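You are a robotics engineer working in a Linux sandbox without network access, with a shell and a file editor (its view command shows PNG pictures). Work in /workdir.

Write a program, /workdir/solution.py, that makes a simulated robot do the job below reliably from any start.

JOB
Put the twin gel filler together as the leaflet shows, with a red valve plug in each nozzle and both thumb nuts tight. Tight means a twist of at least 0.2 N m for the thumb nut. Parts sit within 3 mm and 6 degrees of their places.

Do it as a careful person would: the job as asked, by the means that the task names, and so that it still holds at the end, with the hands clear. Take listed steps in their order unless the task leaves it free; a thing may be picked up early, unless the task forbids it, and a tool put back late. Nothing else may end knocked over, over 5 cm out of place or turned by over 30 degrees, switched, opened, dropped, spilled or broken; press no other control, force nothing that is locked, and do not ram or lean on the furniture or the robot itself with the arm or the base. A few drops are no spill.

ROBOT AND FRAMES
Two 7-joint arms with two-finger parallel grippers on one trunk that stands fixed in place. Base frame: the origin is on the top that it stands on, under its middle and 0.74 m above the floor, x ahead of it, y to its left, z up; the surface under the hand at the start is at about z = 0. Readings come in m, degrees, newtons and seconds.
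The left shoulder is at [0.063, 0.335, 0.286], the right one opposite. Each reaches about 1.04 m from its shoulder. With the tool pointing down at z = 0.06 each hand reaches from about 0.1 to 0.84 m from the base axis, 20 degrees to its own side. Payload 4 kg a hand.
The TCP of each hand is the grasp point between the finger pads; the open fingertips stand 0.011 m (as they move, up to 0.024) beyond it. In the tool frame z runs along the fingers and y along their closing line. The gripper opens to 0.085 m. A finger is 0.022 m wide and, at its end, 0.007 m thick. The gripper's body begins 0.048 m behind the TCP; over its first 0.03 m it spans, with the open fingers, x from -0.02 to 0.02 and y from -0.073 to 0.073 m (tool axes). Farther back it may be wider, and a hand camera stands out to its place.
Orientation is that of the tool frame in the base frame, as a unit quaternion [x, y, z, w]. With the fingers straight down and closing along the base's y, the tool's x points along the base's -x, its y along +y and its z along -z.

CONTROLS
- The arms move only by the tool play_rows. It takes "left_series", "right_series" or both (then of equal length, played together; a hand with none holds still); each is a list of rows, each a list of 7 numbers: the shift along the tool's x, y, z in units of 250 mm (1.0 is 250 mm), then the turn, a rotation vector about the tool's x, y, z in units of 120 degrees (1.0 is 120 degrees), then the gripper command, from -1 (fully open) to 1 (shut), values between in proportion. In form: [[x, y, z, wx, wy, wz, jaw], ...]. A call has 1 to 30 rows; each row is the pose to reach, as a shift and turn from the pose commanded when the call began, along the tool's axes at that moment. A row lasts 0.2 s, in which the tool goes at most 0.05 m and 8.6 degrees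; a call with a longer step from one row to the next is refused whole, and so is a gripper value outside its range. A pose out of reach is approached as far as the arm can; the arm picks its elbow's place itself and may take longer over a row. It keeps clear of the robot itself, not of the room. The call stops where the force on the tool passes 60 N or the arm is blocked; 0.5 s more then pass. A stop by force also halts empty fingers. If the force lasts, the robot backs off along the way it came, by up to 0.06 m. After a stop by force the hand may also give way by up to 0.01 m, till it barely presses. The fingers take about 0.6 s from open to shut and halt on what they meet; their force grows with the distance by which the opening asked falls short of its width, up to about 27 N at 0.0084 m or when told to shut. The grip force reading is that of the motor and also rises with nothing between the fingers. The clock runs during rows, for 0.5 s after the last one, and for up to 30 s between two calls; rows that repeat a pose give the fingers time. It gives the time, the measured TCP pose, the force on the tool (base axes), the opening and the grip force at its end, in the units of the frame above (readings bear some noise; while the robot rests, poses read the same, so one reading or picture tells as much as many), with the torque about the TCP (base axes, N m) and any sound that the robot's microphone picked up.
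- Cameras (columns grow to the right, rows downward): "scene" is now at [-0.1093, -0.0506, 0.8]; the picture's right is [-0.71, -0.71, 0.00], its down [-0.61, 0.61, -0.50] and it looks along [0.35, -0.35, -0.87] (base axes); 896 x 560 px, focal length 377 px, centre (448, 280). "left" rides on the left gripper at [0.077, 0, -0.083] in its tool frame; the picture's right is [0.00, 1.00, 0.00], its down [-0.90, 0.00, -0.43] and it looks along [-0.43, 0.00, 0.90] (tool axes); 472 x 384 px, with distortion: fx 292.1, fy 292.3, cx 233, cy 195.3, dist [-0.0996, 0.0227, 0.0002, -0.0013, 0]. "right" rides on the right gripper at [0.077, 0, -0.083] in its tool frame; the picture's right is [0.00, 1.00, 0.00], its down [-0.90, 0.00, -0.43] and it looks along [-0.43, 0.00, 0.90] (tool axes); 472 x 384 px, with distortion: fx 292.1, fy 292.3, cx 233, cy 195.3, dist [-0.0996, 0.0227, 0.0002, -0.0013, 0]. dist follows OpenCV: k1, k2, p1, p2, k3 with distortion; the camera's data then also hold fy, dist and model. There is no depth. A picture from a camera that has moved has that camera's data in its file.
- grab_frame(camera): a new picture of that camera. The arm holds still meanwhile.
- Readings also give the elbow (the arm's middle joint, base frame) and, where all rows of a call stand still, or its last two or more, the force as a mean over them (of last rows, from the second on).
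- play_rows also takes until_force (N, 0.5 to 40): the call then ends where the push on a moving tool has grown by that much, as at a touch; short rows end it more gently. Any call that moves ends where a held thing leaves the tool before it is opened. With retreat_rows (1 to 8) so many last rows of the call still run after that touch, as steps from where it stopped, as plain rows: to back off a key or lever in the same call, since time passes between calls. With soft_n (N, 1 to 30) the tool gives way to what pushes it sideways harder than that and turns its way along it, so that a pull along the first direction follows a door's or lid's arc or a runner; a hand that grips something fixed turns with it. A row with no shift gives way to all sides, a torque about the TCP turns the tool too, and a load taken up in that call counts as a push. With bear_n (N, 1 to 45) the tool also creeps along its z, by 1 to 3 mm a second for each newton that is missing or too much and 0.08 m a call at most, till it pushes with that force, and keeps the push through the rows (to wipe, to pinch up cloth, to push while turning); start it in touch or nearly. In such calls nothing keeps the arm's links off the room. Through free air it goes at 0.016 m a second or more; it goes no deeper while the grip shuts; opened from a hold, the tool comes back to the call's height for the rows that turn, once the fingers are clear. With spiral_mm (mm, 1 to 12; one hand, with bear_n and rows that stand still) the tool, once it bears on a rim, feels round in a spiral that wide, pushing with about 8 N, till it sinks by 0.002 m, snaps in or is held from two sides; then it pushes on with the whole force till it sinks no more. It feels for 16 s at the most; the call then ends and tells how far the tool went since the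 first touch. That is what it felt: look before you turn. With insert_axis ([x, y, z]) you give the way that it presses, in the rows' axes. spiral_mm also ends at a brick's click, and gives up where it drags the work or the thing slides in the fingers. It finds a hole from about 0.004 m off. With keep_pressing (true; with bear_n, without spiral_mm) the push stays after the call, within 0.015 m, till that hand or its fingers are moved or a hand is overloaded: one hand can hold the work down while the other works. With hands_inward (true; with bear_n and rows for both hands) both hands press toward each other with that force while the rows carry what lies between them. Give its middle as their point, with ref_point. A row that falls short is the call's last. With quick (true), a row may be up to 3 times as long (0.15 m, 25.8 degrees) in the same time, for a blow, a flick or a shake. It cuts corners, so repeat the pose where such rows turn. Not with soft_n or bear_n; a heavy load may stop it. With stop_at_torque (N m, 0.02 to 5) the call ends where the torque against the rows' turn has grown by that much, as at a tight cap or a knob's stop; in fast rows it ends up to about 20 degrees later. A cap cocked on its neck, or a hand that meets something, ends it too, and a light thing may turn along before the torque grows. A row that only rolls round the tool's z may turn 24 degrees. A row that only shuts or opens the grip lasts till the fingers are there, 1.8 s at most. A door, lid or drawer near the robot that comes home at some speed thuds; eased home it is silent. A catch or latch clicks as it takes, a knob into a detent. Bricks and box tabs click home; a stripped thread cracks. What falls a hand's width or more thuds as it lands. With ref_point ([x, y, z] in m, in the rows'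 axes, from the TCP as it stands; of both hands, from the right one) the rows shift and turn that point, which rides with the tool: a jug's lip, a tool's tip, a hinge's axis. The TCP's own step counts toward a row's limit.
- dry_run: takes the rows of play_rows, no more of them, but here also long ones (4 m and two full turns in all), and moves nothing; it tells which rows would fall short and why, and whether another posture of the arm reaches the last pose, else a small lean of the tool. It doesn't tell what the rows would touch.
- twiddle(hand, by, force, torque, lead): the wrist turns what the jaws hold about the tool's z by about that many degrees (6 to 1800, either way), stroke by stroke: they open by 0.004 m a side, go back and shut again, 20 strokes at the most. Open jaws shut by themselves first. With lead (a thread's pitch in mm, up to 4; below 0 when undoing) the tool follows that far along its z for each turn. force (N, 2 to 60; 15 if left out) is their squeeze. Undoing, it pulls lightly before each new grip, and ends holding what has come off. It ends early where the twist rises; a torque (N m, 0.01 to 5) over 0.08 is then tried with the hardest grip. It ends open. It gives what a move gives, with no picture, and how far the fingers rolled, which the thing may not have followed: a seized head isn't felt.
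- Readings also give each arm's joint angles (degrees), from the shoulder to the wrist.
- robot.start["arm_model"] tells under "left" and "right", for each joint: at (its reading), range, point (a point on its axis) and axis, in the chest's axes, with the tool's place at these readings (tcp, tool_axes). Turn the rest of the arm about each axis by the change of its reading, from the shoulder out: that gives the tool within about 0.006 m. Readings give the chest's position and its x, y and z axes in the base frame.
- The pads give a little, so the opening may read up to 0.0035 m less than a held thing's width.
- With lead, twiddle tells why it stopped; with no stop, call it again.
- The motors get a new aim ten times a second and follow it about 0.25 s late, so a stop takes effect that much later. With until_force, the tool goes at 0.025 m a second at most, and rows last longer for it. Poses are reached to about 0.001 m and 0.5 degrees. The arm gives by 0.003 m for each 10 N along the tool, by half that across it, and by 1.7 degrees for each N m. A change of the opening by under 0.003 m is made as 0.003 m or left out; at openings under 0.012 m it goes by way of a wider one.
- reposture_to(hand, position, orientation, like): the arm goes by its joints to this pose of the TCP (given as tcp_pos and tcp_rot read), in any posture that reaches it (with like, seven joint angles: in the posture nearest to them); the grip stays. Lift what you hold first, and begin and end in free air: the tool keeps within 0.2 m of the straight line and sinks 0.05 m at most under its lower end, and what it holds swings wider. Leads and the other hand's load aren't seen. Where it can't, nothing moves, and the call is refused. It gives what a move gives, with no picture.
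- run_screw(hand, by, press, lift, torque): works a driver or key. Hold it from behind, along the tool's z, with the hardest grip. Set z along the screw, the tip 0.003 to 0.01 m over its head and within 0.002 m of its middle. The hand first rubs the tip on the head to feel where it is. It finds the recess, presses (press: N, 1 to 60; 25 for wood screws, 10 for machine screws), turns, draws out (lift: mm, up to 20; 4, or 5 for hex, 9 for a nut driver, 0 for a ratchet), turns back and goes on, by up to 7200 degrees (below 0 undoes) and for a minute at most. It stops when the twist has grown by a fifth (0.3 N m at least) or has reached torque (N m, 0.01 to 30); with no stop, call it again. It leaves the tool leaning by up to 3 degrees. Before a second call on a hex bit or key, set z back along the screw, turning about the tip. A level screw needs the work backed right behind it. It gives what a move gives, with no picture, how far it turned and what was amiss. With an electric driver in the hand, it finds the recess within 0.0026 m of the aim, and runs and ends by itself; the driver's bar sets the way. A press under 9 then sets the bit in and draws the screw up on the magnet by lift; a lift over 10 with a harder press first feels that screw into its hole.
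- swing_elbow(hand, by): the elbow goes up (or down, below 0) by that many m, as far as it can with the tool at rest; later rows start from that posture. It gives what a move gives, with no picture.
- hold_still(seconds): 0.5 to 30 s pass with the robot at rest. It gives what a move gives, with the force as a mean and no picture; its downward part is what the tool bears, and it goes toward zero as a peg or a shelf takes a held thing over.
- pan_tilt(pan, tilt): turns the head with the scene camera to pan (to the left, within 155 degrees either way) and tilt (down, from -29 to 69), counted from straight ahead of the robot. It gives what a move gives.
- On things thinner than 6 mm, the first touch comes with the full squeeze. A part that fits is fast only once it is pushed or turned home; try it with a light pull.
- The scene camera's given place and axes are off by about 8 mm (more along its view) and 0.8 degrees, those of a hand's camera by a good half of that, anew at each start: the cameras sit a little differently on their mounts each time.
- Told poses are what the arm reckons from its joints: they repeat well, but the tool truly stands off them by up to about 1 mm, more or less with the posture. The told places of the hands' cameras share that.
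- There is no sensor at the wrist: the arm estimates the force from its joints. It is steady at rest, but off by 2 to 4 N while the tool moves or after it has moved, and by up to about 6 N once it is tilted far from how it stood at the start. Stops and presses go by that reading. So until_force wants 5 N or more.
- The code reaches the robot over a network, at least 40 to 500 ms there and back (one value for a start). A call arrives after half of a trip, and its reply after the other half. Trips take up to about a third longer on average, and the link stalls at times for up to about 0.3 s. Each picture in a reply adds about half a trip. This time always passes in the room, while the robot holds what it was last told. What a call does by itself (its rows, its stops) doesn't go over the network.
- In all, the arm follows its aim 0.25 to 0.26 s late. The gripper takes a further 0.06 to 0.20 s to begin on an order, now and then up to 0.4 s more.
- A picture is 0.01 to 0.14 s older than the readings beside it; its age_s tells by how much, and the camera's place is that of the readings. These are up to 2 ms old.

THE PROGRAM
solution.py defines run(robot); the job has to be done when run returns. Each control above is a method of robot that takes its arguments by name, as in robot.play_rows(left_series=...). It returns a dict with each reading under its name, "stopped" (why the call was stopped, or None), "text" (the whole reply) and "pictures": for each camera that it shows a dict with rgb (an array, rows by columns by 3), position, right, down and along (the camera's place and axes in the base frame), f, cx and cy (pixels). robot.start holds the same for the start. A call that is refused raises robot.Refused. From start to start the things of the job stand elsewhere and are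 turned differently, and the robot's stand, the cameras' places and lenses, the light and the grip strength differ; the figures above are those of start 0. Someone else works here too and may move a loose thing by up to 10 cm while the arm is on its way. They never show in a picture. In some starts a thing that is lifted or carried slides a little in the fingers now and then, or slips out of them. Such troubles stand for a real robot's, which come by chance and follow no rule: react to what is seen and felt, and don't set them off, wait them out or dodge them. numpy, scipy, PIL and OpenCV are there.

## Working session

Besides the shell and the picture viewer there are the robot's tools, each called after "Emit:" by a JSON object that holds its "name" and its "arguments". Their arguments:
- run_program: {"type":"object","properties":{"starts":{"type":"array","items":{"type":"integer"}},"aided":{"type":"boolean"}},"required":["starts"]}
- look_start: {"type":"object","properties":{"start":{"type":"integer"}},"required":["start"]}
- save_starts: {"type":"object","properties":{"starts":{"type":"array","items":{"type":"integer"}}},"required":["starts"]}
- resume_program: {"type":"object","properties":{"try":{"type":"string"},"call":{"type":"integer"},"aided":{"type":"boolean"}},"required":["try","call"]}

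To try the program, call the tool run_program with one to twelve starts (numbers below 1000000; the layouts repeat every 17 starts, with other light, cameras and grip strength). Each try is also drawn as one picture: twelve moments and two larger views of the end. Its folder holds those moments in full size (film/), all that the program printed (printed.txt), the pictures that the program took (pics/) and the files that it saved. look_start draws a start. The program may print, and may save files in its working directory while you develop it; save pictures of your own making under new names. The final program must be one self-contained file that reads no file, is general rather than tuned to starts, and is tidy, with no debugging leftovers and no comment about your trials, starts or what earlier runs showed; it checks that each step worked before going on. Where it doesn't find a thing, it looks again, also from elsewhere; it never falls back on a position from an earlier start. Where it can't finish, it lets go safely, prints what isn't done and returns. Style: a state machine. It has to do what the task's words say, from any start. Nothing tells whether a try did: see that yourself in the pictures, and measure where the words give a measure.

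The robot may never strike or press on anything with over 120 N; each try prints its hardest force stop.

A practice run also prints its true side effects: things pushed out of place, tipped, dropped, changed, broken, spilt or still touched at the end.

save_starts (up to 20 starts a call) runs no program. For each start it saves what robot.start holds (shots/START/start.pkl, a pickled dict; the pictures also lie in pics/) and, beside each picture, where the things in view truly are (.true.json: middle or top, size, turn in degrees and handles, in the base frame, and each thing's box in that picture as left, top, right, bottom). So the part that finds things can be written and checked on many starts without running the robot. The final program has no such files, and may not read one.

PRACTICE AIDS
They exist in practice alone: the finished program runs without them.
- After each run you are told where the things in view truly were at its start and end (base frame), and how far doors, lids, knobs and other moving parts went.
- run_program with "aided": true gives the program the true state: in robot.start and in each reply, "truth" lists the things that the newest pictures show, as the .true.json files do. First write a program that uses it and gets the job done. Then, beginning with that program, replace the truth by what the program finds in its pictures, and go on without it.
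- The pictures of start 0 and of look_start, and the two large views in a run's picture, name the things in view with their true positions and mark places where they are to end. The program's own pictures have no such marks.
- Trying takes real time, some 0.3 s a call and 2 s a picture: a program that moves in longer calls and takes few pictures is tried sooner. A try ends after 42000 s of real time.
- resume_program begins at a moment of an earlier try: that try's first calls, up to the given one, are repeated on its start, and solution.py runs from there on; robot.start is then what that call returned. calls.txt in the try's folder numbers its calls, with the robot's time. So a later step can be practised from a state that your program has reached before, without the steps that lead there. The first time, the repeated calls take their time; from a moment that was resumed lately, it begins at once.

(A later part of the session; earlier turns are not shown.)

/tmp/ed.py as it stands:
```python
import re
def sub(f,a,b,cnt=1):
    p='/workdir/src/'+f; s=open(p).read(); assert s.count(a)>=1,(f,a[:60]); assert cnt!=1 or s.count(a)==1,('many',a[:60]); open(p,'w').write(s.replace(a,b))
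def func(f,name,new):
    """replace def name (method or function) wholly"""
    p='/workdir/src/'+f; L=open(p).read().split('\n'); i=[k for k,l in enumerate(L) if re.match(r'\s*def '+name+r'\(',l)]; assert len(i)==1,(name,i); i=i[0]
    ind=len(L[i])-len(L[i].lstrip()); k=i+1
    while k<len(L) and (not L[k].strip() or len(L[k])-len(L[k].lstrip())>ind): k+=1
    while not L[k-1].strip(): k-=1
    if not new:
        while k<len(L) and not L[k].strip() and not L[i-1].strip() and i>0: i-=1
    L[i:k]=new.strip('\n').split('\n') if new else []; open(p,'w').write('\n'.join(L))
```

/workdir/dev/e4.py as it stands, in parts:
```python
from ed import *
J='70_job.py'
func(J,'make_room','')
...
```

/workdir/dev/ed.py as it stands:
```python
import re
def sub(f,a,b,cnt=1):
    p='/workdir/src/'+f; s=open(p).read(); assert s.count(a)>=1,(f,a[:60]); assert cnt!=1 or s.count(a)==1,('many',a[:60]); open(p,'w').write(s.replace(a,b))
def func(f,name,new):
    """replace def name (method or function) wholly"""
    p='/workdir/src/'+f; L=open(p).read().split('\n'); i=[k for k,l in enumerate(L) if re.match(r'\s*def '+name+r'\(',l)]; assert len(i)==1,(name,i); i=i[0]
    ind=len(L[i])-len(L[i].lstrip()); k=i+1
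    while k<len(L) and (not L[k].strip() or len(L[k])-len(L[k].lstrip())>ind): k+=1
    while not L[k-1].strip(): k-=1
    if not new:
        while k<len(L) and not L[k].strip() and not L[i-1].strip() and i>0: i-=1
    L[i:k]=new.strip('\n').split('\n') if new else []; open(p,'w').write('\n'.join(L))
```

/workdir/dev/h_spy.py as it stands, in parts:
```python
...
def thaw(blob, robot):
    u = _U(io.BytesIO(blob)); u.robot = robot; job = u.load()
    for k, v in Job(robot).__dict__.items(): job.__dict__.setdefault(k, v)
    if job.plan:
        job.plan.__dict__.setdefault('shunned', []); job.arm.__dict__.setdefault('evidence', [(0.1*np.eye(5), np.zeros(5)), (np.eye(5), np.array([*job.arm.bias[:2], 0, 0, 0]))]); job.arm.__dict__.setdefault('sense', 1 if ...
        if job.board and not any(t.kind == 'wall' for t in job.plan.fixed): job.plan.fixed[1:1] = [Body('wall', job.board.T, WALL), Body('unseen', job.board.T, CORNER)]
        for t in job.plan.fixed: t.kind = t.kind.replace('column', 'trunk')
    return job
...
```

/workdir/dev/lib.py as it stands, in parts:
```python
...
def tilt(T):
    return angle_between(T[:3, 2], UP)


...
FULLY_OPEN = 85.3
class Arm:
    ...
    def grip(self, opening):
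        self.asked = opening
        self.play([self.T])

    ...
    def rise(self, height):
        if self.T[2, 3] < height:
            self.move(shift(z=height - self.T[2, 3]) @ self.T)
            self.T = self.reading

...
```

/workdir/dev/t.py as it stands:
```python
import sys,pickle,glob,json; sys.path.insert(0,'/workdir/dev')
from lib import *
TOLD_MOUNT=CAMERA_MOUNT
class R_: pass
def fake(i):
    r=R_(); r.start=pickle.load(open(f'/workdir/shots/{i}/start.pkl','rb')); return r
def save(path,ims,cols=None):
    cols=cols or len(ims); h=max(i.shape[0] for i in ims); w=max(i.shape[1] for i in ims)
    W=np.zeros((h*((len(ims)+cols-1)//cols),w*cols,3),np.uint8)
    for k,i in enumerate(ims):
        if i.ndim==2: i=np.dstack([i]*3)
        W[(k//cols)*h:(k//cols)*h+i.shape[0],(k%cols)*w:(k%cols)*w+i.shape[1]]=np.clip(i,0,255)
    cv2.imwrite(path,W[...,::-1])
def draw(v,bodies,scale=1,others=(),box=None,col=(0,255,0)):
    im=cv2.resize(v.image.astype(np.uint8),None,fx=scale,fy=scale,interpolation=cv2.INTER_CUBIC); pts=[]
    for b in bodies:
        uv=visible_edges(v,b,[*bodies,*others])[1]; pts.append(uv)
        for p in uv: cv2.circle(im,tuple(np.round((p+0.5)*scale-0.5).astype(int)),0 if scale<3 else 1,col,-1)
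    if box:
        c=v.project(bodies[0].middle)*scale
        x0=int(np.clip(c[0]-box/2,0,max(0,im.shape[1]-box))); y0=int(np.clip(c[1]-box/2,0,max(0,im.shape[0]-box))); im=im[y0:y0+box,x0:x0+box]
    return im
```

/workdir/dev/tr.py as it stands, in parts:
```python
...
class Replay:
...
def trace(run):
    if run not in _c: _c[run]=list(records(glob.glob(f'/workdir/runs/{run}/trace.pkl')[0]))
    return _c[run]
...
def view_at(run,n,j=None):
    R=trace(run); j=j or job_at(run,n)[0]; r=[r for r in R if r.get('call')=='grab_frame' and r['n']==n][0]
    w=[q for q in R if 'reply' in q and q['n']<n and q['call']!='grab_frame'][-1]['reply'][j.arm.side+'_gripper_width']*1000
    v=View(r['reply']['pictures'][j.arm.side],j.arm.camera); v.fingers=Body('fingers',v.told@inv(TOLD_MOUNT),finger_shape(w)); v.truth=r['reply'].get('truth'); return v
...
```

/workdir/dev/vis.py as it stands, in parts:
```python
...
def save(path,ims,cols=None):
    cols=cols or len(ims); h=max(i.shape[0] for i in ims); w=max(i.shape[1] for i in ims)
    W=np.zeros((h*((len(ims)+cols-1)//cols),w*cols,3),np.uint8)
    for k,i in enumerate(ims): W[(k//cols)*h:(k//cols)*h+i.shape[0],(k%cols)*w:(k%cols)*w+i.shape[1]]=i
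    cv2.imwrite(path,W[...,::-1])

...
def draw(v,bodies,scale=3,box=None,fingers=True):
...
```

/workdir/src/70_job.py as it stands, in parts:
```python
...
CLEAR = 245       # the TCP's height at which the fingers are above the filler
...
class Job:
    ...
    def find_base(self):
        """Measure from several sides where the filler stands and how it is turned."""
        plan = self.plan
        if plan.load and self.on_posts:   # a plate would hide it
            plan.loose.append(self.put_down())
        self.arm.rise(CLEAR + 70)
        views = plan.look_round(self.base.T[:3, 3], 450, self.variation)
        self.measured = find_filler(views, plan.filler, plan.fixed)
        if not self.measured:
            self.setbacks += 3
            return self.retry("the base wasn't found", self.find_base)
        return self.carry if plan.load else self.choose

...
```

View /workdir/dev/s1.png

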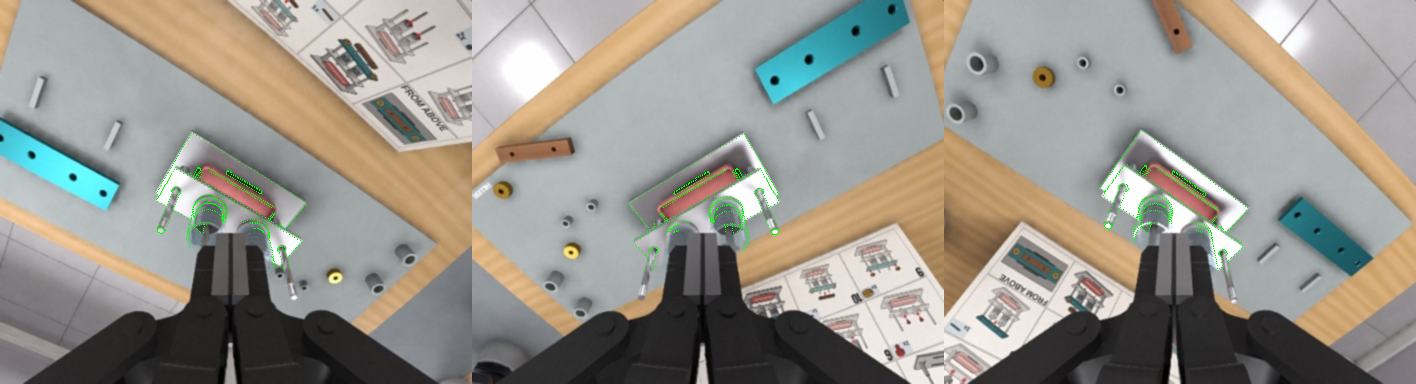

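```bash
cd /workdir/dev && python3 - <<'E'
from ed import *
sub('70_job.py','''        self.arm.rise(CLEAR + 70)
''','''        self.arm.rise(CLEAR + 70)
        if not plan.load:
            self.arm.grip(FULLY_OPEN)
''')
E
python3 tr.py 044_start144 | sed -n '2p'; python3 tr.py 044_start144 146 200 | cut -c1-140
```

```text
 nozzle: 120 search, 127 choose, 127 pick, 135 carry, 137 line_up, 140 insert, 142 release, 146 choose, 146 pick, 149 search, 157 choose, 157 search, 168 choose, 168 search, 206 choose, 206 search, 213 choose, 213 pick, 222 carry, 224 search, 232 choose, 232 pick, 235 search, 243 choose, 243 pick, 251 carry, 253 line_up, 256 insert, 258 release, 262 choose, 262 pick, 270 carry, 272 line_up, 275 insert, 277 release, 280 advance, 
  146 367.6 play  [ 300.8 -103.7  142.1] w48.0 F[ 0.9 -2.4 -2.1]  
== 146 choose nozzle 
== 146 pick nozzle lean 0 at [ 427.1 -254.    22. ] tilt 55 final True
  147 369.2 play  [ 300.7 -103.8  142.2] w58.0 F[ 0.9 -2.3 -1.7]  
  148 373.6 play  [164.1 -89.3  72.1] w58.0 F[0.9 1.9 2.1]  
  149 look [163.8 -87.9  72.6] nozzle[-32.   -1.2  75. ]t0 nozzle[130.  -29.9  14. ]t57
== 149 search nozzle 
  150 374.9 play  [164.1 -89.5  71.9] w40.0 F[0.9 2.1 1.9]  
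  151 376.1 play  [164.6 -89.2 152.2] w40.0 F[0.8 1.  0.4]  
  152 378.2 play  [129.5 -43.4 149.8] w40.0 F[ 0.8 -1.2 -0.7]  
  153 look [129.1 -41.6 150.2] nozzle[-32.   -1.2  75. ]t0 nozzle[130.  -29.9  14. ]t57
  154 383.2 play  [128.5 -16.9 151.6] w40.0 F[-0.1 -1.4  0.3]  
  155 look [128.5 -15.8 151.8] nozzle[-32.   -1.2  75. ]t0 nozzle[130.  -29.9  14. ]t57
  156 386.1 play  [124.5 -26.8 151.9] w40.0 F[ 0.3 -0.3  0.4]  
  157 look [124.4 -25.9 151.7] nozzle[-32.   -1.2  75. ]t0 nozzle[130.  -29.9  14. ]t57
== 157 choose nozzle 
== 157 search nozzle 
  158 394.0 play  [124.5 -26.8 152.1] w40.0 F[ 0.6 -0.3  0.5]  
  159 394.8 play  [124.5 -26.8 153.2] w40.0 F[0.1 0.1 0.1]  
  160 397.8 play  [111.6 214.4 193.6] w40.0 F[ 2.2 -1.5  0.7]  
  161 400.6 play  [-53.  149.  352.1] w40.0 F[-0.3 -0.4 -1.3]  
  162 406.8 repo {'position': [0.42966894212922263, -0.49473273271084295, 0.3601], 'orientation': [0.9797913266687631, -0.19995741360587005,
  163 409.4 play  [112.2 213.7 195. ] w40.0 F[-0.6 -2.3  0.5]  
  164 look [112.3 214.5 194.6] nozzle[-32.   -1.2  75. ]t0 nozzle[130.  -29.9  14. ]t57
  165 412.4 play  [100.8 143.4 195. ] w40.0 F[ 0.3 -1.  -0.9]  
  166 look [100.9 144.6 195.7] nozzle[-32.   -1.2  75. ]t0 nozzle[130.  -29.9  14. ]t57
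  167 415.4 play  [171.2 128.8 194.6] w40.0 F[-0.4 -1.6 -0.6]  
  168 look [170.7 129.7 194.8] nozzle[-32.   -1.2  75. ]t0 nozzle[130.  -29.9  14. ]t57
== 168 choose nozzle 
== 168 search nozzle 
  169 419.9 play  [170.9 128.9 194.6] w40.0 F[-0.4 -1.6 -0.6]  
  170 422.5 play  [-187.5   66.2  221.5] w40.0 F[ 0.1 -2.  -0.2]  
  171 look [-187.4   67.2  221.2] nozzle[-32.   -1.2  75. ]t0 nozzle[130.  -29.9  14. ]t57
  172 427.7 play  [-260.  -103.   235.6] w40.0 F[ 1.5 -0.9  0.8]  
  173 429.0 play  [-270.8 -126.3  237.4] w40.0 F[ 0.4 -1.2  0.6]  
  174 look [-270.8 -125.2  237.2] nozzle[-32.   -1.2  75. ]t0 nozzle[130.  -29.9  14. ]t57
  175 434.3 play  [   7.7 -125.6  225.8] w40.0 F[-0.4 -2.5 -0.8]  
  176 435.5 play  [  44.9 -124.9  224.2] w40.0 F[ 0.  -0.8 -0.6]  
  177 look [  44.7 -124.1  224.2] nozzle[-32.   -1.2  75. ]t0 nozzle[130.  -29.9  14. ]t57
  178 438.6 play  [-29.7   1.8 223.3] w40.0 F[-0.5 -2.2  0.3]  
  179 look [-29.7   3.  223.3] nozzle[-32.   -1.2  75. ]t0 nozzle[130.  -29.9  14. ]t57
  180 441.5 play  [260.9  57.8 225.1] w40.0 F[ 0.9 -1.1 -0.4]  
  181 look [260.5  58.7 225.2] nozzle[-32.   -1.2  75. ]t0 nozzle[130.  -29.9  14. ]t57
  182 446.2 play  [ 123.6 -115.9  225.3] w40.0 F[ 0.8 -0.9  0. ]  
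  183 447.0 play  [ 117.3 -124.6  225.3] w40.0 F[ 1.1 -0.6 -0.2]  
  184 look [ 117.4 -123.5  225.2] nozzle[-32.   -1.2  75. ]t0 nozzle[130.  -29.9  14. ]t57
  185 449.0 play  [ 306.9 -123.9  224.7] w40.0 F[-0.1 -1.5 -1.1]  
  186 look [ 306.9 -122.8  224.5] nozzle[-32.   -1.2  75. ]t0 nozzle[130.  -29.9  14. ]t57
  187 450.7 play  [308.9  47.  224.3] w40.0 F[-0.1 -1.8 -2.3]  
  188 look [309.1  48.2 224.1] nozzle[-32.   -1.2  75. ]t0 nozzle[130.  -29.9  14. ]t57
  189 452.4 play  [ 386.5 -123.8  223.7] w40.0 F[ 0.1 -0.6 -1. ]  
  190 look [ 386.6 -123.   224.1] nozzle[-32.   -1.2  75. ]t0 nozzle[130.  -29.9  14. ]t57
  191 454.1 play  [389.4  58.5 224.9] w40.0 F[ 0.2 -3.6  0.1]  
  192 look [389.4  59.3 224.9] nozzle[-32.   -1.2  75. ]t0 nozzle[130.  -29.9  14. ]t57
  193 457.3 play  [300.   64.3 197.4] w40.0 F[ 0.9 -1.2 -1.9]  
  194 look [300.3  65.8 197.5] nozzle[-32.   -1.2  75. ]t0 nozzle[130.  -29.9  14. ]t57
  195 459.0 play  [149.4 123.2 224.6] w40.0 F[ 0.1 -1.9 -0.3]  
  196 look [149.  124.7 224.5] nozzle[-32.   -1.2  75. ]t0 nozzle[130.  -29.9  14. ]t57
  197 460.7 play  [ -0.2 120.  223.9] w40.0 F[-1.  -2.1 -2.8]  
  198 look [  0.1 121.2 223.9] nozzle[-32.   -1.2  75. ]t0 nozzle[130.  -29.9  14. ]t57
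  199 462.2 play  [-150.6  121.5  224.3] w40.0 F[ 0.2 -0.8 -1. ]  
  200 look [-150.4  122.6  224.4] nozzle[-32.   -1.2  75. ]t0 nozzle[130.  -29.9  14. ]t57
```

```bash
cd /workdir/dev && cat > r9.py <<'E'
from tr import *
run='044_start144'; R=trace(run); S=[r for r in R if 'state' in r]; ims=[]
for k,r in enumerate(S):
    if r['state']=='search' and r['n']<245:
        j=thaw(S[k+1]['job'],Replay(R,0)); G=[q for q in R if q.get('call')=='grab_frame' and r['n']<q['n']<=S[k+1]['n']]
        V=[view_at(run,q['n'],j) for q in G]; P=[b for b in j.plan.loose if b.kind=='nozzle']
        print(r['n'],[(b.middle,round(tilt(b.T)),round(b.score,2),b.resting) for b in P],[(t['centre'],t['tilt']) for t in V[0].truth if t['name']=='nozzle'][-1:])
        if len(V)==3: ims+=[draw(v,P,2,box=300) for v in V]
save('s1.png',ims,6)
E
python3 r9.py
```

```text
120 [(array([ 427.1, -254. ,   22. ]), 55, np.float64(0.34), True)] [([0.428, -0.238, 0.022], 57)]
149 [(array([ 272.7, -372.2,   15.6]), 48, np.float64(0.33), False)] [([0.428, -0.238, 0.022], 57)]
157 [(array([ 436.6, -246. ,   28.8]), 90, np.float64(0.33), True)] [([0.428, -0.238, 0.022], 57)]
168 [(array([ 436.7, -243.5,   32.9]), 123, np.float64(0.36), True)] [([0.428, -0.238, 0.022], 57)]
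206 [(array([ 427.1, -239.4,   21.9]), 56, np.float64(0.69), False)] [([0.428, -0.238, 0.022], 57)]
224 [(array([ 454.1, -238.6,   28.8]), 90, np.float64(0.35), True)] [([0.439, -0.227, 0.022], 56)]
235 [(array([ 437.9, -228. ,   22.6]), 55, np.float64(0.8), False)] [([0.439, -0.227, 0.022], 56)]
```

View /workdir/dev/s1.png

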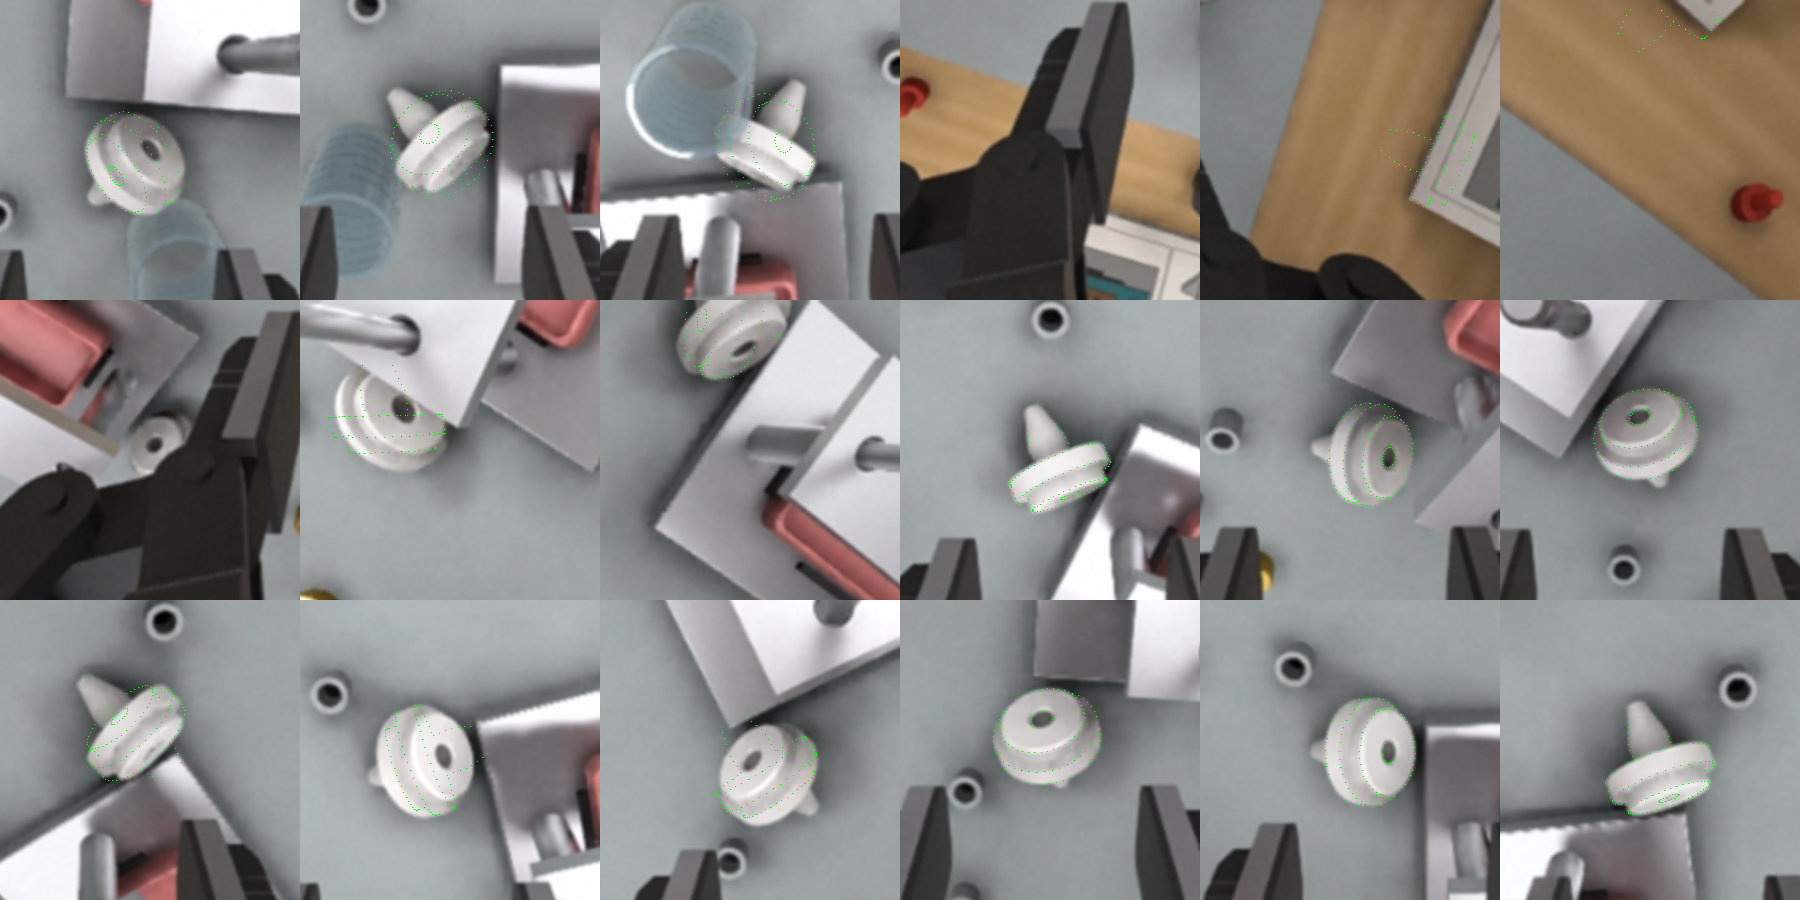

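```bash
cd /workdir && wc -l src/*.py && cat src/40_finding.py
```

```text
     7 src/00_head.py
   101 src/10_geometry.py
   290 src/20_shapes.py
   185 src/30_vision.py
   358 src/40_finding.py
   179 src/50_arm.py
   151 src/60_planner.py
   228 src/65_grasps.py
   665 src/70_job.py
  2164 total
# ---------------------------------------------------------------- finding things

SILVER = [((0.022, 0.14), (-0.1, 0.1), (-0.3, 1)), ((-0.15, 0.15), (-0.15, 0.15), (0.35, 2))]
COLOURS = {       # ranges of a view's three hues
    "wood": [((0.12, 0.45), (0.22, 0.8), (-0.9, 0.5))],
    "board": [((-0.25, 0.12), (-0.15, 0.16), (-0.6, 0.6))],
    "leaflet": [((0.02, 0.16), (-0.05, 0.16), (-0.35, 1))],
    "base": SILVER,
    "pan": [((0.4, 0.85), (-0.1, 0.17), (-0.8, 0.8)), ((0.12, 0.6), (-0.15, 0.09), (0.1, 1))],
    "nozzle plate": SILVER,
    "nozzle": SILVER,
    "plug": [((0.7, 1.6), (-0.1, 0.38), (-1.6, 0.6))],
    "barrel": [((-0.22, -0.035), (-0.16, 0.06), (-0.8, 0.1)), ((-0.05, 0.17), (0.05, 0.23), (-0.7, -0.08)),
               ((-0.1, -0.005), (0, 0.1), (-0.7, -0.15))],
    "piston": [((-0.1, 0.25), (-0.15, 0.17), (-3, -0.6))],
    "clamp plate": [((-3, -0.45), (-0.5, 0.3), (-2, 1))],
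    "nut": [((-0.1, 0.55), (0.52, 2), (-2, 1)), ((-0.15, 0.12), (0.14, 0.6), (0.15, 1))],
    "bar": [((0.29, 0.55), (0.12, 0.36), (-1.4, -0.1))],
}
RESTS = {         # the tilts at which a part can lie on a level top
    "nozzle": (0, 180, 55, 90, 123), "plug": (0, 180, 90, 70), "barrel": (0, 90),
    "piston": (0, 100), "nut": (0, 90), "bar": (0, 90),
}
ROUND = {"nozzle", "plug", "barrel", "piston", "nut"}


def band(values, low, high, soft):
    return np.clip(np.minimum(values - low, high - values) / (2 * soft) + 0.5, 0, 1)


def colour(view, name):
    """For each pixel, how well it has the colour of that thing, 0 to 1."""
    if name not in view.maps:
        view.maps[name] = np.maximum.reduce([
            np.minimum.reduce([band(view.hues[..., k], *limits[k], soft) for k, soft in enumerate((0.02, 0.02, 0.05))])
            for limits in COLOURS[name]]).astype(np.float32)
    return view.maps[name]


def silhouette(view, bodies):
    """A mask of the pixels that the bodies' coloured solids cover."""
    mask = np.zeros(view.image.shape[:2], np.uint8)
    for body in bodies:
        for corners in body.shape.painted:
            corners = apply(body.T, corners)
            if ((corners - view.eye) @ view.T[:3, 2]).max() > 20:
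                cv2.fillConvexPoly(mask, cv2.convexHull(np.round(view.project(corners)).astype(np.int32)), 1)
    return mask


def gather(views, points, picture):
    """The sum of a picture's values at the points over the views, and in how many each lies in the open."""
    total = count = np.zeros(points.shape[:-1])
    for view in views:
        pixels = view.project(points)
        if "open" not in view.maps:
            fingers = cv2.dilate(silhouette(view, [view.fingers] if view.fingers else []), np.ones((7, 7)))
            view.maps["open"] = 1 - fingers.astype(np.float32)
        seen = view.inside(pixels) * sample(view.maps["open"], pixels)
        total, count = total + seen * sample(picture(view), pixels), count + seen
    return total, count


def share(views, points, picture, doubt=0.3):
    """The mean of a picture's values over each row of points; the fewer are seen, the lower."""
    total, count = gather(views, points, picture)
    return total.sum(-1) / (count.sum(-1) + doubt * points.shape[-2])


def board_pattern(yaw, cell):
    """Weights for wood, grey and teal in a picture of the board from above."""
    steps = np.arange(-440, 441, cell)
    x, y, _ = apply(turn(z=-yaw), grid(steps, 0)).transpose(2, 0, 1)
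    outside = np.maximum(np.abs(x) - BOARD_HALF[0], np.abs(y) - BOARD_HALF[1])
    rim, around = band(outside, -40, 0, cell / 2), band(outside, 0, 30, cell / 2)
    cx, cy, _ = BOARD_PLACES["clamp plate"]
    plate = band(x, cx - 105, cx + 105, cell / 2) * band(y, cy - 35, cy + 35, cell / 2)
    return [(w / total.sum() / 3).astype(np.float32)
            for w, total in ((around - rim * around.sum() / rim.sum(), around), (rim, rim), (plate, plate))]


def find_board(views, cell=8.0):
    """The board's rough pose in views that cover it, or None."""
    steps = np.arange(-1300, 1301, cell)
    layers = [share(views, grid(steps, BOARD_TOP)[:, :, None], partial(colour, name=name), 1e-3).astype(np.float32)
              for name in ("wood", "board", "clamp plate")]

    def best_at(yaw):
        score = sum(cv2.filter2D(layer, -1, weights) for layer, weights in zip(layers, board_pattern(yaw, cell)))
        row, column = np.unravel_index(score.argmax(), score.shape)
        return score.max(), steps[column], steps[row], yaw

    yaw = max(map(best_at, range(0, 360, 6)))[3]
    score, x, y, yaw = max(map(best_at, range(yaw - 4, yaw + 5)))
    return shift(x, y) @ turn(z=yaw) if score > 0.4 else None


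def calibrate(views, board):
    """Fit the board, what stands in its marked places, and the camera's mount and colours to the views."""
    camera = views[0].camera
    closer = find_board(views)
    board.T = board.T if closer is None else closer
    level = (20, 20, 0, 0, 0, 2)
    bare = Body("board", board.T, board_shape())
    refine({bare: level}, views, spreads=(16, 12, 8, 6, 4, 3), camera=camera,
           image=lambda view: 300 * view.hues[..., :2])
    board.T = bare.T
    ground = apply(board.T, [(x, y, BOARD_TOP) for x in range(-340, 341, 20) for y in range(-140, 141, 20)])
    camera.grey = np.median(np.vstack([sample(view.image, view.project(ground[view.sees(ground)])[None])[0]
                                       for view in views if view.sees(ground).any()]), axis=0)
    for view in views:
        view.maps.clear()
    placed = [Body(kind, board.T @ shift(*place)) for kind, place in BOARD_PLACES.items()]
    refine({body: level for body in (board, *placed)}, views, spreads=(5, 4, 3, 2, 2, 1.5, 1.2, 1.2), camera=camera)
    return placed


def find_leaflet(views, board):
    """The leaflet that stands behind the board, or None."""
    half = LEAFLET_HALF[0]
    rim = [(x, 6 - LEAFLET_HALF[1], 0) for x in np.linspace(5 - half, half - 5, 15)]
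    rim += [(side * (half - 5), y, 0) for side in (-1, 1) for y in range(-130, 0, 25)]
    flanks = [(side * (half + 14), y, 0) for side in (-1, 1) for y in range(-140, -40, 20)]
    beside = [(x, -12, 0) for x in np.linspace(-half, half, 15)] + apply(LEAFLET_FACE, flanks).tolist()
    feet = board.T @ np.array([shift(x, y) @ turn(z=yaw) for x in range(-200, 201, 12)
                               for y in range(170, 400, 9) for yaw in range(-30, 31, 3)])
    score = sum(share(views, spread_over(feet, points), partial(colour, name=name))
                for points, name in ((apply(LEAFLET_FACE, rim), "leaflet"), (beside, "wood")))
    leaflet = Body("leaflet", feet[score.argmax()] @ LEAFLET_FACE, margin=3)
    refine({leaflet: (15, 15, 0, 0, 0, 3)}, views, spreads=(8, 6, 4, 3, 2, 1.5))
    return leaflet if edge_match(leaflet, views) > 0.5 else None


def find_filler(views, filler, others):
    """Move the base and what it carries to where the views show them; true if they do."""
    base = filler[0]
    rim, beside = (Shape().frame(100 + out, 55 + out, z).points[::4] for out, z in ((-6, 12), (12, 0)))
    steps = range(-120, 121, 8)
    poses = base.T @ np.array([shift(x, y) @ turn(z=yaw) for x in steps for y in steps for yaw in range(-30, 31, 6)])
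    score = sum(sign * share(views, spread_over(poses, points), partial(colour, name=name))
                for sign, points, name in ((1, rim, "base"), (-1, beside, "base"), (0.5, beside, "board")))

    def fitted(T, spreads):
        copies = tuple(Body(body.kind, T @ inv(base.T) @ body.T) for body in filler)
        refine({copies: (10, 10, 0, 0, 0, 5)}, views, others, spreads)
        return edge_match(copies[0], views, [*copies, *others]), copies

    match, copies = max(fitted(base.T, (2, 1.5, 1.2, 1.2)), fitted(poses[score.argmax()], (8, 6, 4, 3, 2, 1.5, 1.2)),
                        key=lambda fit: fit[0])
    if match < 0.45:
        return False
    for body, copy in zip(filler, copies):
        body.T = copy.T
    return True


def busy(view):
    """For each pixel, whether there are edges about it, 0 to 1."""
    if "busy" not in view.maps:
        slope = norm(np.dstack([cv2.Sobel(view.image, -1, *way) for way in ((1, 0), (0, 1))]), axis=2) / 8
        view.maps["busy"] = cv2.GaussianBlur(slope ** 2 / (slope ** 2 + 25), (0, 0), 2.5)
    return view.maps["busy"]


def sightings(kind, views, known):
    """Points in space at which the views agree on a patch of the part's colour."""
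    shape = SHAPES[kind]
    size = np.sort(np.ptp(shape.core, axis=0))
    heights = np.arange(3.0, 200, 3)
    alike = [body for body in known if COLOURS.get(body.kind) is COLOURS[kind]]
    drawn = [body for body in known if body.kind == "leaflet"]    # its drawings have the parts' colours
    brush = np.ones((5, 5))
    patches = {view: cv2.morphologyEx(cv2.GaussianBlur(colour(view, kind), (0, 0), 1.5), cv2.MORPH_CLOSE, brush)
               * (1 - cv2.dilate(silhouette(view, [*alike, view.fingers]), brush))
               * (1 - np.float32(0.55) * cv2.dilate(silhouette(view, drawn), brush)) for view in views}
    ball = np.vstack([np.eye(3), -np.eye(3)]) * size[0] / 3
    found = []
    for (view, patch), level in itertools.product(patches.items(), (0.5, 0.35)):
        mask = cv2.morphologyEx((patch > level).astype(np.uint8), cv2.MORPH_OPEN, brush)
        _, _, stats, middles = cv2.connectedComponentsWithStats(mask)
        for area, middle in zip(stats[1:, 4], middles[1:]):
            ray = view.on_plane(np.tile(middle, (len(heights), 1)), heights)
            expected = size[1] * size[2] * (view.focus[0] / norm(ray - view.eye, axis=1)) ** 2
            score = share(views, ray[:, None] + ball, patches.get) - np.abs(heights - shape.core[:, 2].mean() - 4) / 900
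            score[(area < 0.2 * expected) | (area > 3 * expected) | (ray[:, 2] > view.eye[2] - 60)] = 0
            for leaflet in drawn:
                score[leaflet.hides(ray, view.eye, 8)] = 0
            found.append((score.max(), ray[score.argmax()]))
    points = []
    for score, point in sorted(found, key=lambda item: -item[0]):
        if score > 0.35 and all(norm(point - other) > 0.5 * size[1] for other in points):
            points.append(point)
    return points


def looks_right(body, views, known):
    """How well the body's edges and colour agree with the views, 0 to 1."""
    core = apply(body.T, body.shape.core)
    inside, around = [], []
    for view in views:
        seen = view.sees(core, set(known) - {body})
        inside += list(sample(colour(view, body.kind), view.project(core[seen])))
        if seen.mean() > 0.5:
            mask = silhouette(view, [body])
            rim = cv2.dilate(mask, np.ones((15, 15))) > cv2.dilate(mask, np.ones((7, 7)))
            around.append(colour(view, body.kind)[rim].mean())
    coloured = np.sum(inside) / (len(inside) + 0.2 * len(core)) - max(min(around, default=0.5) - 0.2, 0)
    faint = 1.35 if body.kind == "barrel" else 1
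    return edge_match(body, views, known) * (0.3 + 0.7 * coloured) * faint


def tops_under(point, known):
    """The level tops about the point under which it can't lie, as (base frame to its body's, solid, height)."""
    tops = []
    for body in known:
        back = inv(body.T)
        for solid in body.shape.solids if tilt(body.T) < 3 else ():
            is_socket = body.kind == "board" and solid[6]
            height = SOCKET_FLOOR if is_socket else body.T[2, 3] + solid[2] + solid[5]
            away = (np.abs(apply(back, point) - solid[:3]) - solid[3:6])[:2].max()
            if height < max(point[2] + 6, 27) and away < 110:
                tops.append((back, solid, height))
    return tops


def settled(poses, shape, tops):
    """The poses, each raised or lowered till the shape lies on the tops."""
    points = spread_over(poses, shape.hull)
    level = np.zeros(points.shape[:2])
    for back, solid, height in tops:
        offset = np.abs(apply(back, points) - solid[:3])[..., :2] / solid[3:5]
        level[(norm(offset, axis=2) if solid[6] else offset.max(2)) < 1 - (level >= height)] = height
    poses = poses.copy()
    poses[:, 2, 3] += (level - points[..., 2]).max(1)
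    return poses


def slid(part):
    """Copies of a long part that lie off along its length, of which its edges tell least."""
    offsets = () if part.kind in ROUND else (-10, -5, 5, 10)
    return [Body(part.kind, part.T @ shift(x), resting=part.resting) for x in offsets]


def fit_part(kind, point, views, known):
    """The part seen about the point, in the pose that agrees best with the views."""
    shape, tops = SHAPES[kind], tops_under(point, known)
    middle = shape.core.mean(0)
    views = [view for view in views if view.inside(view.project(point), -20)]
    patches = {view: cv2.GaussianBlur(colour(view, kind), (0, 0), 2) for view in views}
    chance = np.random.default_rng(0)

    def rated(poses):
        poses = settled(np.array(poses), shape, tops)
        score = share(views, spread_over(poses, shape.core), patches.get)
        if kind in ROUND and len(shape.stem):
            score += 0.5 * (share(views, spread_over(poses, shape.stem), busy) - 0.5)
        return score, poses

    def guesses(lying, wobble, count=1):
        tipped = turn(x=lying) @ shift(*-middle)
        scores, ring = rated([shift(*point) @ turn(z=yaw) @ tipped for yaw in range(0, 360, 8)])
        peaks = scores * (scores >= np.roll(scores, 1)) * (scores >= np.roll(scores, -1))
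        for T in ring[np.argsort(-peaks)[:count]]:
            for scale in (1, 0.6, 0.35, 0.2):
                steps = chance.normal(size=(80, 6)) * (8, 8, 0, wobble, wobble, 8) * scale
                steps[0] = 0
                about = shift(*apply(T, middle))
                score, poses = rated([about @ shift(*step[:3]) @ turn(*step[3:]) @ inv(about) @ T for step in steps])
                T = poses[score.argmax()]
            yield Body(kind, T, resting=not wobble)

    def fitted(body, settle=True):
        for spreads in ((4, 3, 2), (2, 1.5, 1.2)):
            body.T = settled(body.T[None], shape, tops)[0] if settle else body.T
            refine({body: (6, 6, 0.5, 0, 0, 8) if body.resting else (6, 6, 1, 12, 12, 12)}, views, known, spreads)
        afloat = abs(settled(body.T[None], shape, tops)[0, 2, 3] - body.T[2, 3])
        seen = sum(view.sees(apply(body.T, shape.core), known).mean() for view in views)
        body.score = looks_right(body, views, known) * min(seen / 1.5, 1) - 0.02 * max(afloat - 1.5, 0)
        return body

    def best(bodies):
        return max(bodies, key=lambda body: body.score + 0.06 * body.resting)

    upright = fitted(*guesses(0, 0))
    part = best([upright, fitted(Body(kind, upright.T)), fitted(*guesses(15, 8))])
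    if part.score < 0.68 and kind in RESTS:
        lying = [body for angle in RESTS[kind][1:] for body in guesses(angle, 0, 3 if kind == "piston" else 1)]
        for body in [*lying, *guesses(70, 10, kind in ROUND)]:
            part = best([part, fitted(body), fitted(Body(kind, body.T))])
    sight = np.mean([view.eye for view in views], axis=0) - part.middle
    rivals = [Body(kind, shift(*up * sight / sight[2]) @ part.T, resting=part.resting)
              for up in (-BOARD_TOP, BOARD_TOP)]
    if kind in ("nozzle", "plug", "piston"):
        widest = shift(z=shape.solids[shape.solids[:, 3].argmax(), 2])
        rivals.append(Body(kind, part.T @ widest @ turn(x=180) @ inv(widest)))
    part = best([part, *(fitted(rival, settle=False) for rival in rivals)])
    part = best([part, *(fitted(rival, settle=False) for rival in slid(part))])
    if part.resting:
        part.T = settled(part.T[None], shape, tops)[0]
    part.margin = 2.5
    return part


def find_parts(kind, count, views, known):
    """Up to that many parts of a kind, other than the known things."""
    parts = []
    for point in sightings(kind, views, known)[:count + 5]:
        if all(norm(point - part.middle) > 20 for part in parts if part.score > 0.5):
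            parts.append(fit_part(kind, point, views, known))
    solid = [body for body in known if body.kind != "board" or kind not in SOCKETS]
    found = []
    for part in sorted(parts, key=lambda part: -part.score):
        apart = all(norm(part.middle - other.middle) > 14 for other in found)
        if part.score > 0.26 and apart and clearance(part.T, part.shape.balls, [*solid, *found])[0] > -8:
            found.append(part)
    return found[:count]


def fit_closely(part, view, others):
    """A copy of the part where a view from near by shows it. A flat view tells little about how far off it is."""
    sight = part.middle - view.eye
    unsure = 0 if part.resting else 1
    shifts = (0.4, 3, 0.7) if angle_between(sight, -UP) > 55 else (3, 3, 0.5 * unsure)
    copies = [Body(part.kind, part.T), *slid(part)]
    for copy in copies:
        refine({copy: (*shifts, 1.5 * unsure, 1.5 * unsure, 3)}, [view], others, axes=turn(z=heading(sight))[:3, :3])
    return max(copies, key=lambda copy: edge_match(copy, [view], others) - 0.001 * norm(copy.middle - part.middle))


def leeway(load, opening):
    """How far a part, posed in the tool frame, can slide before it leaves the fingers."""
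    return fingertip(opening) - apply(load.T, load.shape.hull)[:, 2].min()


def fit_held(part, view, opening):
    """A part in the fingers as the view shows it: it may have slid or swung between the pads."""
    tool = view.fingers.T
    pads = tool @ shift(z=15)

    def fitted(x, z, swung):
        body = Body(part.kind, pads @ shift(x, 0, z) @ turn(y=swung) @ inv(pads) @ part.T)
        refine({body: (1.5, 0.7, 1, 1, 3, 0.7)}, [view], axes=tool[:3, :3])
        body.score = edge_match(body, [view])
        unlikely = 0.025 * abs(x) + 0.012 * min(abs(z), 14) + 0.3 * abs(swung) / min(part.shape.radius, 60)
        return body.score - unlikely, body

    slides = [0, -4, 4, 8, *np.arange(12, leeway(Body(part.kind, inv(tool) @ part.T), opening) - 3, 4)]
    starts = itertools.product((0, -4, 4), slides, (0, -8, 8, -16, 16, -25, 25))
    return max(itertools.starmap(fitted, starts), key=lambda fit: fit[0])[1]


def pixels_apart(body, T, view):
    """How far the body's edges move in the view if it goes to that pose."""
    points, pixels, normals = visible_edges(view, body, ())
    moved = dot(view.project(apply(T @ inv(body.T), points)) - pixels, normals)
    return np.sqrt(np.mean(moved ** 2)) if len(points) else np.inf
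```

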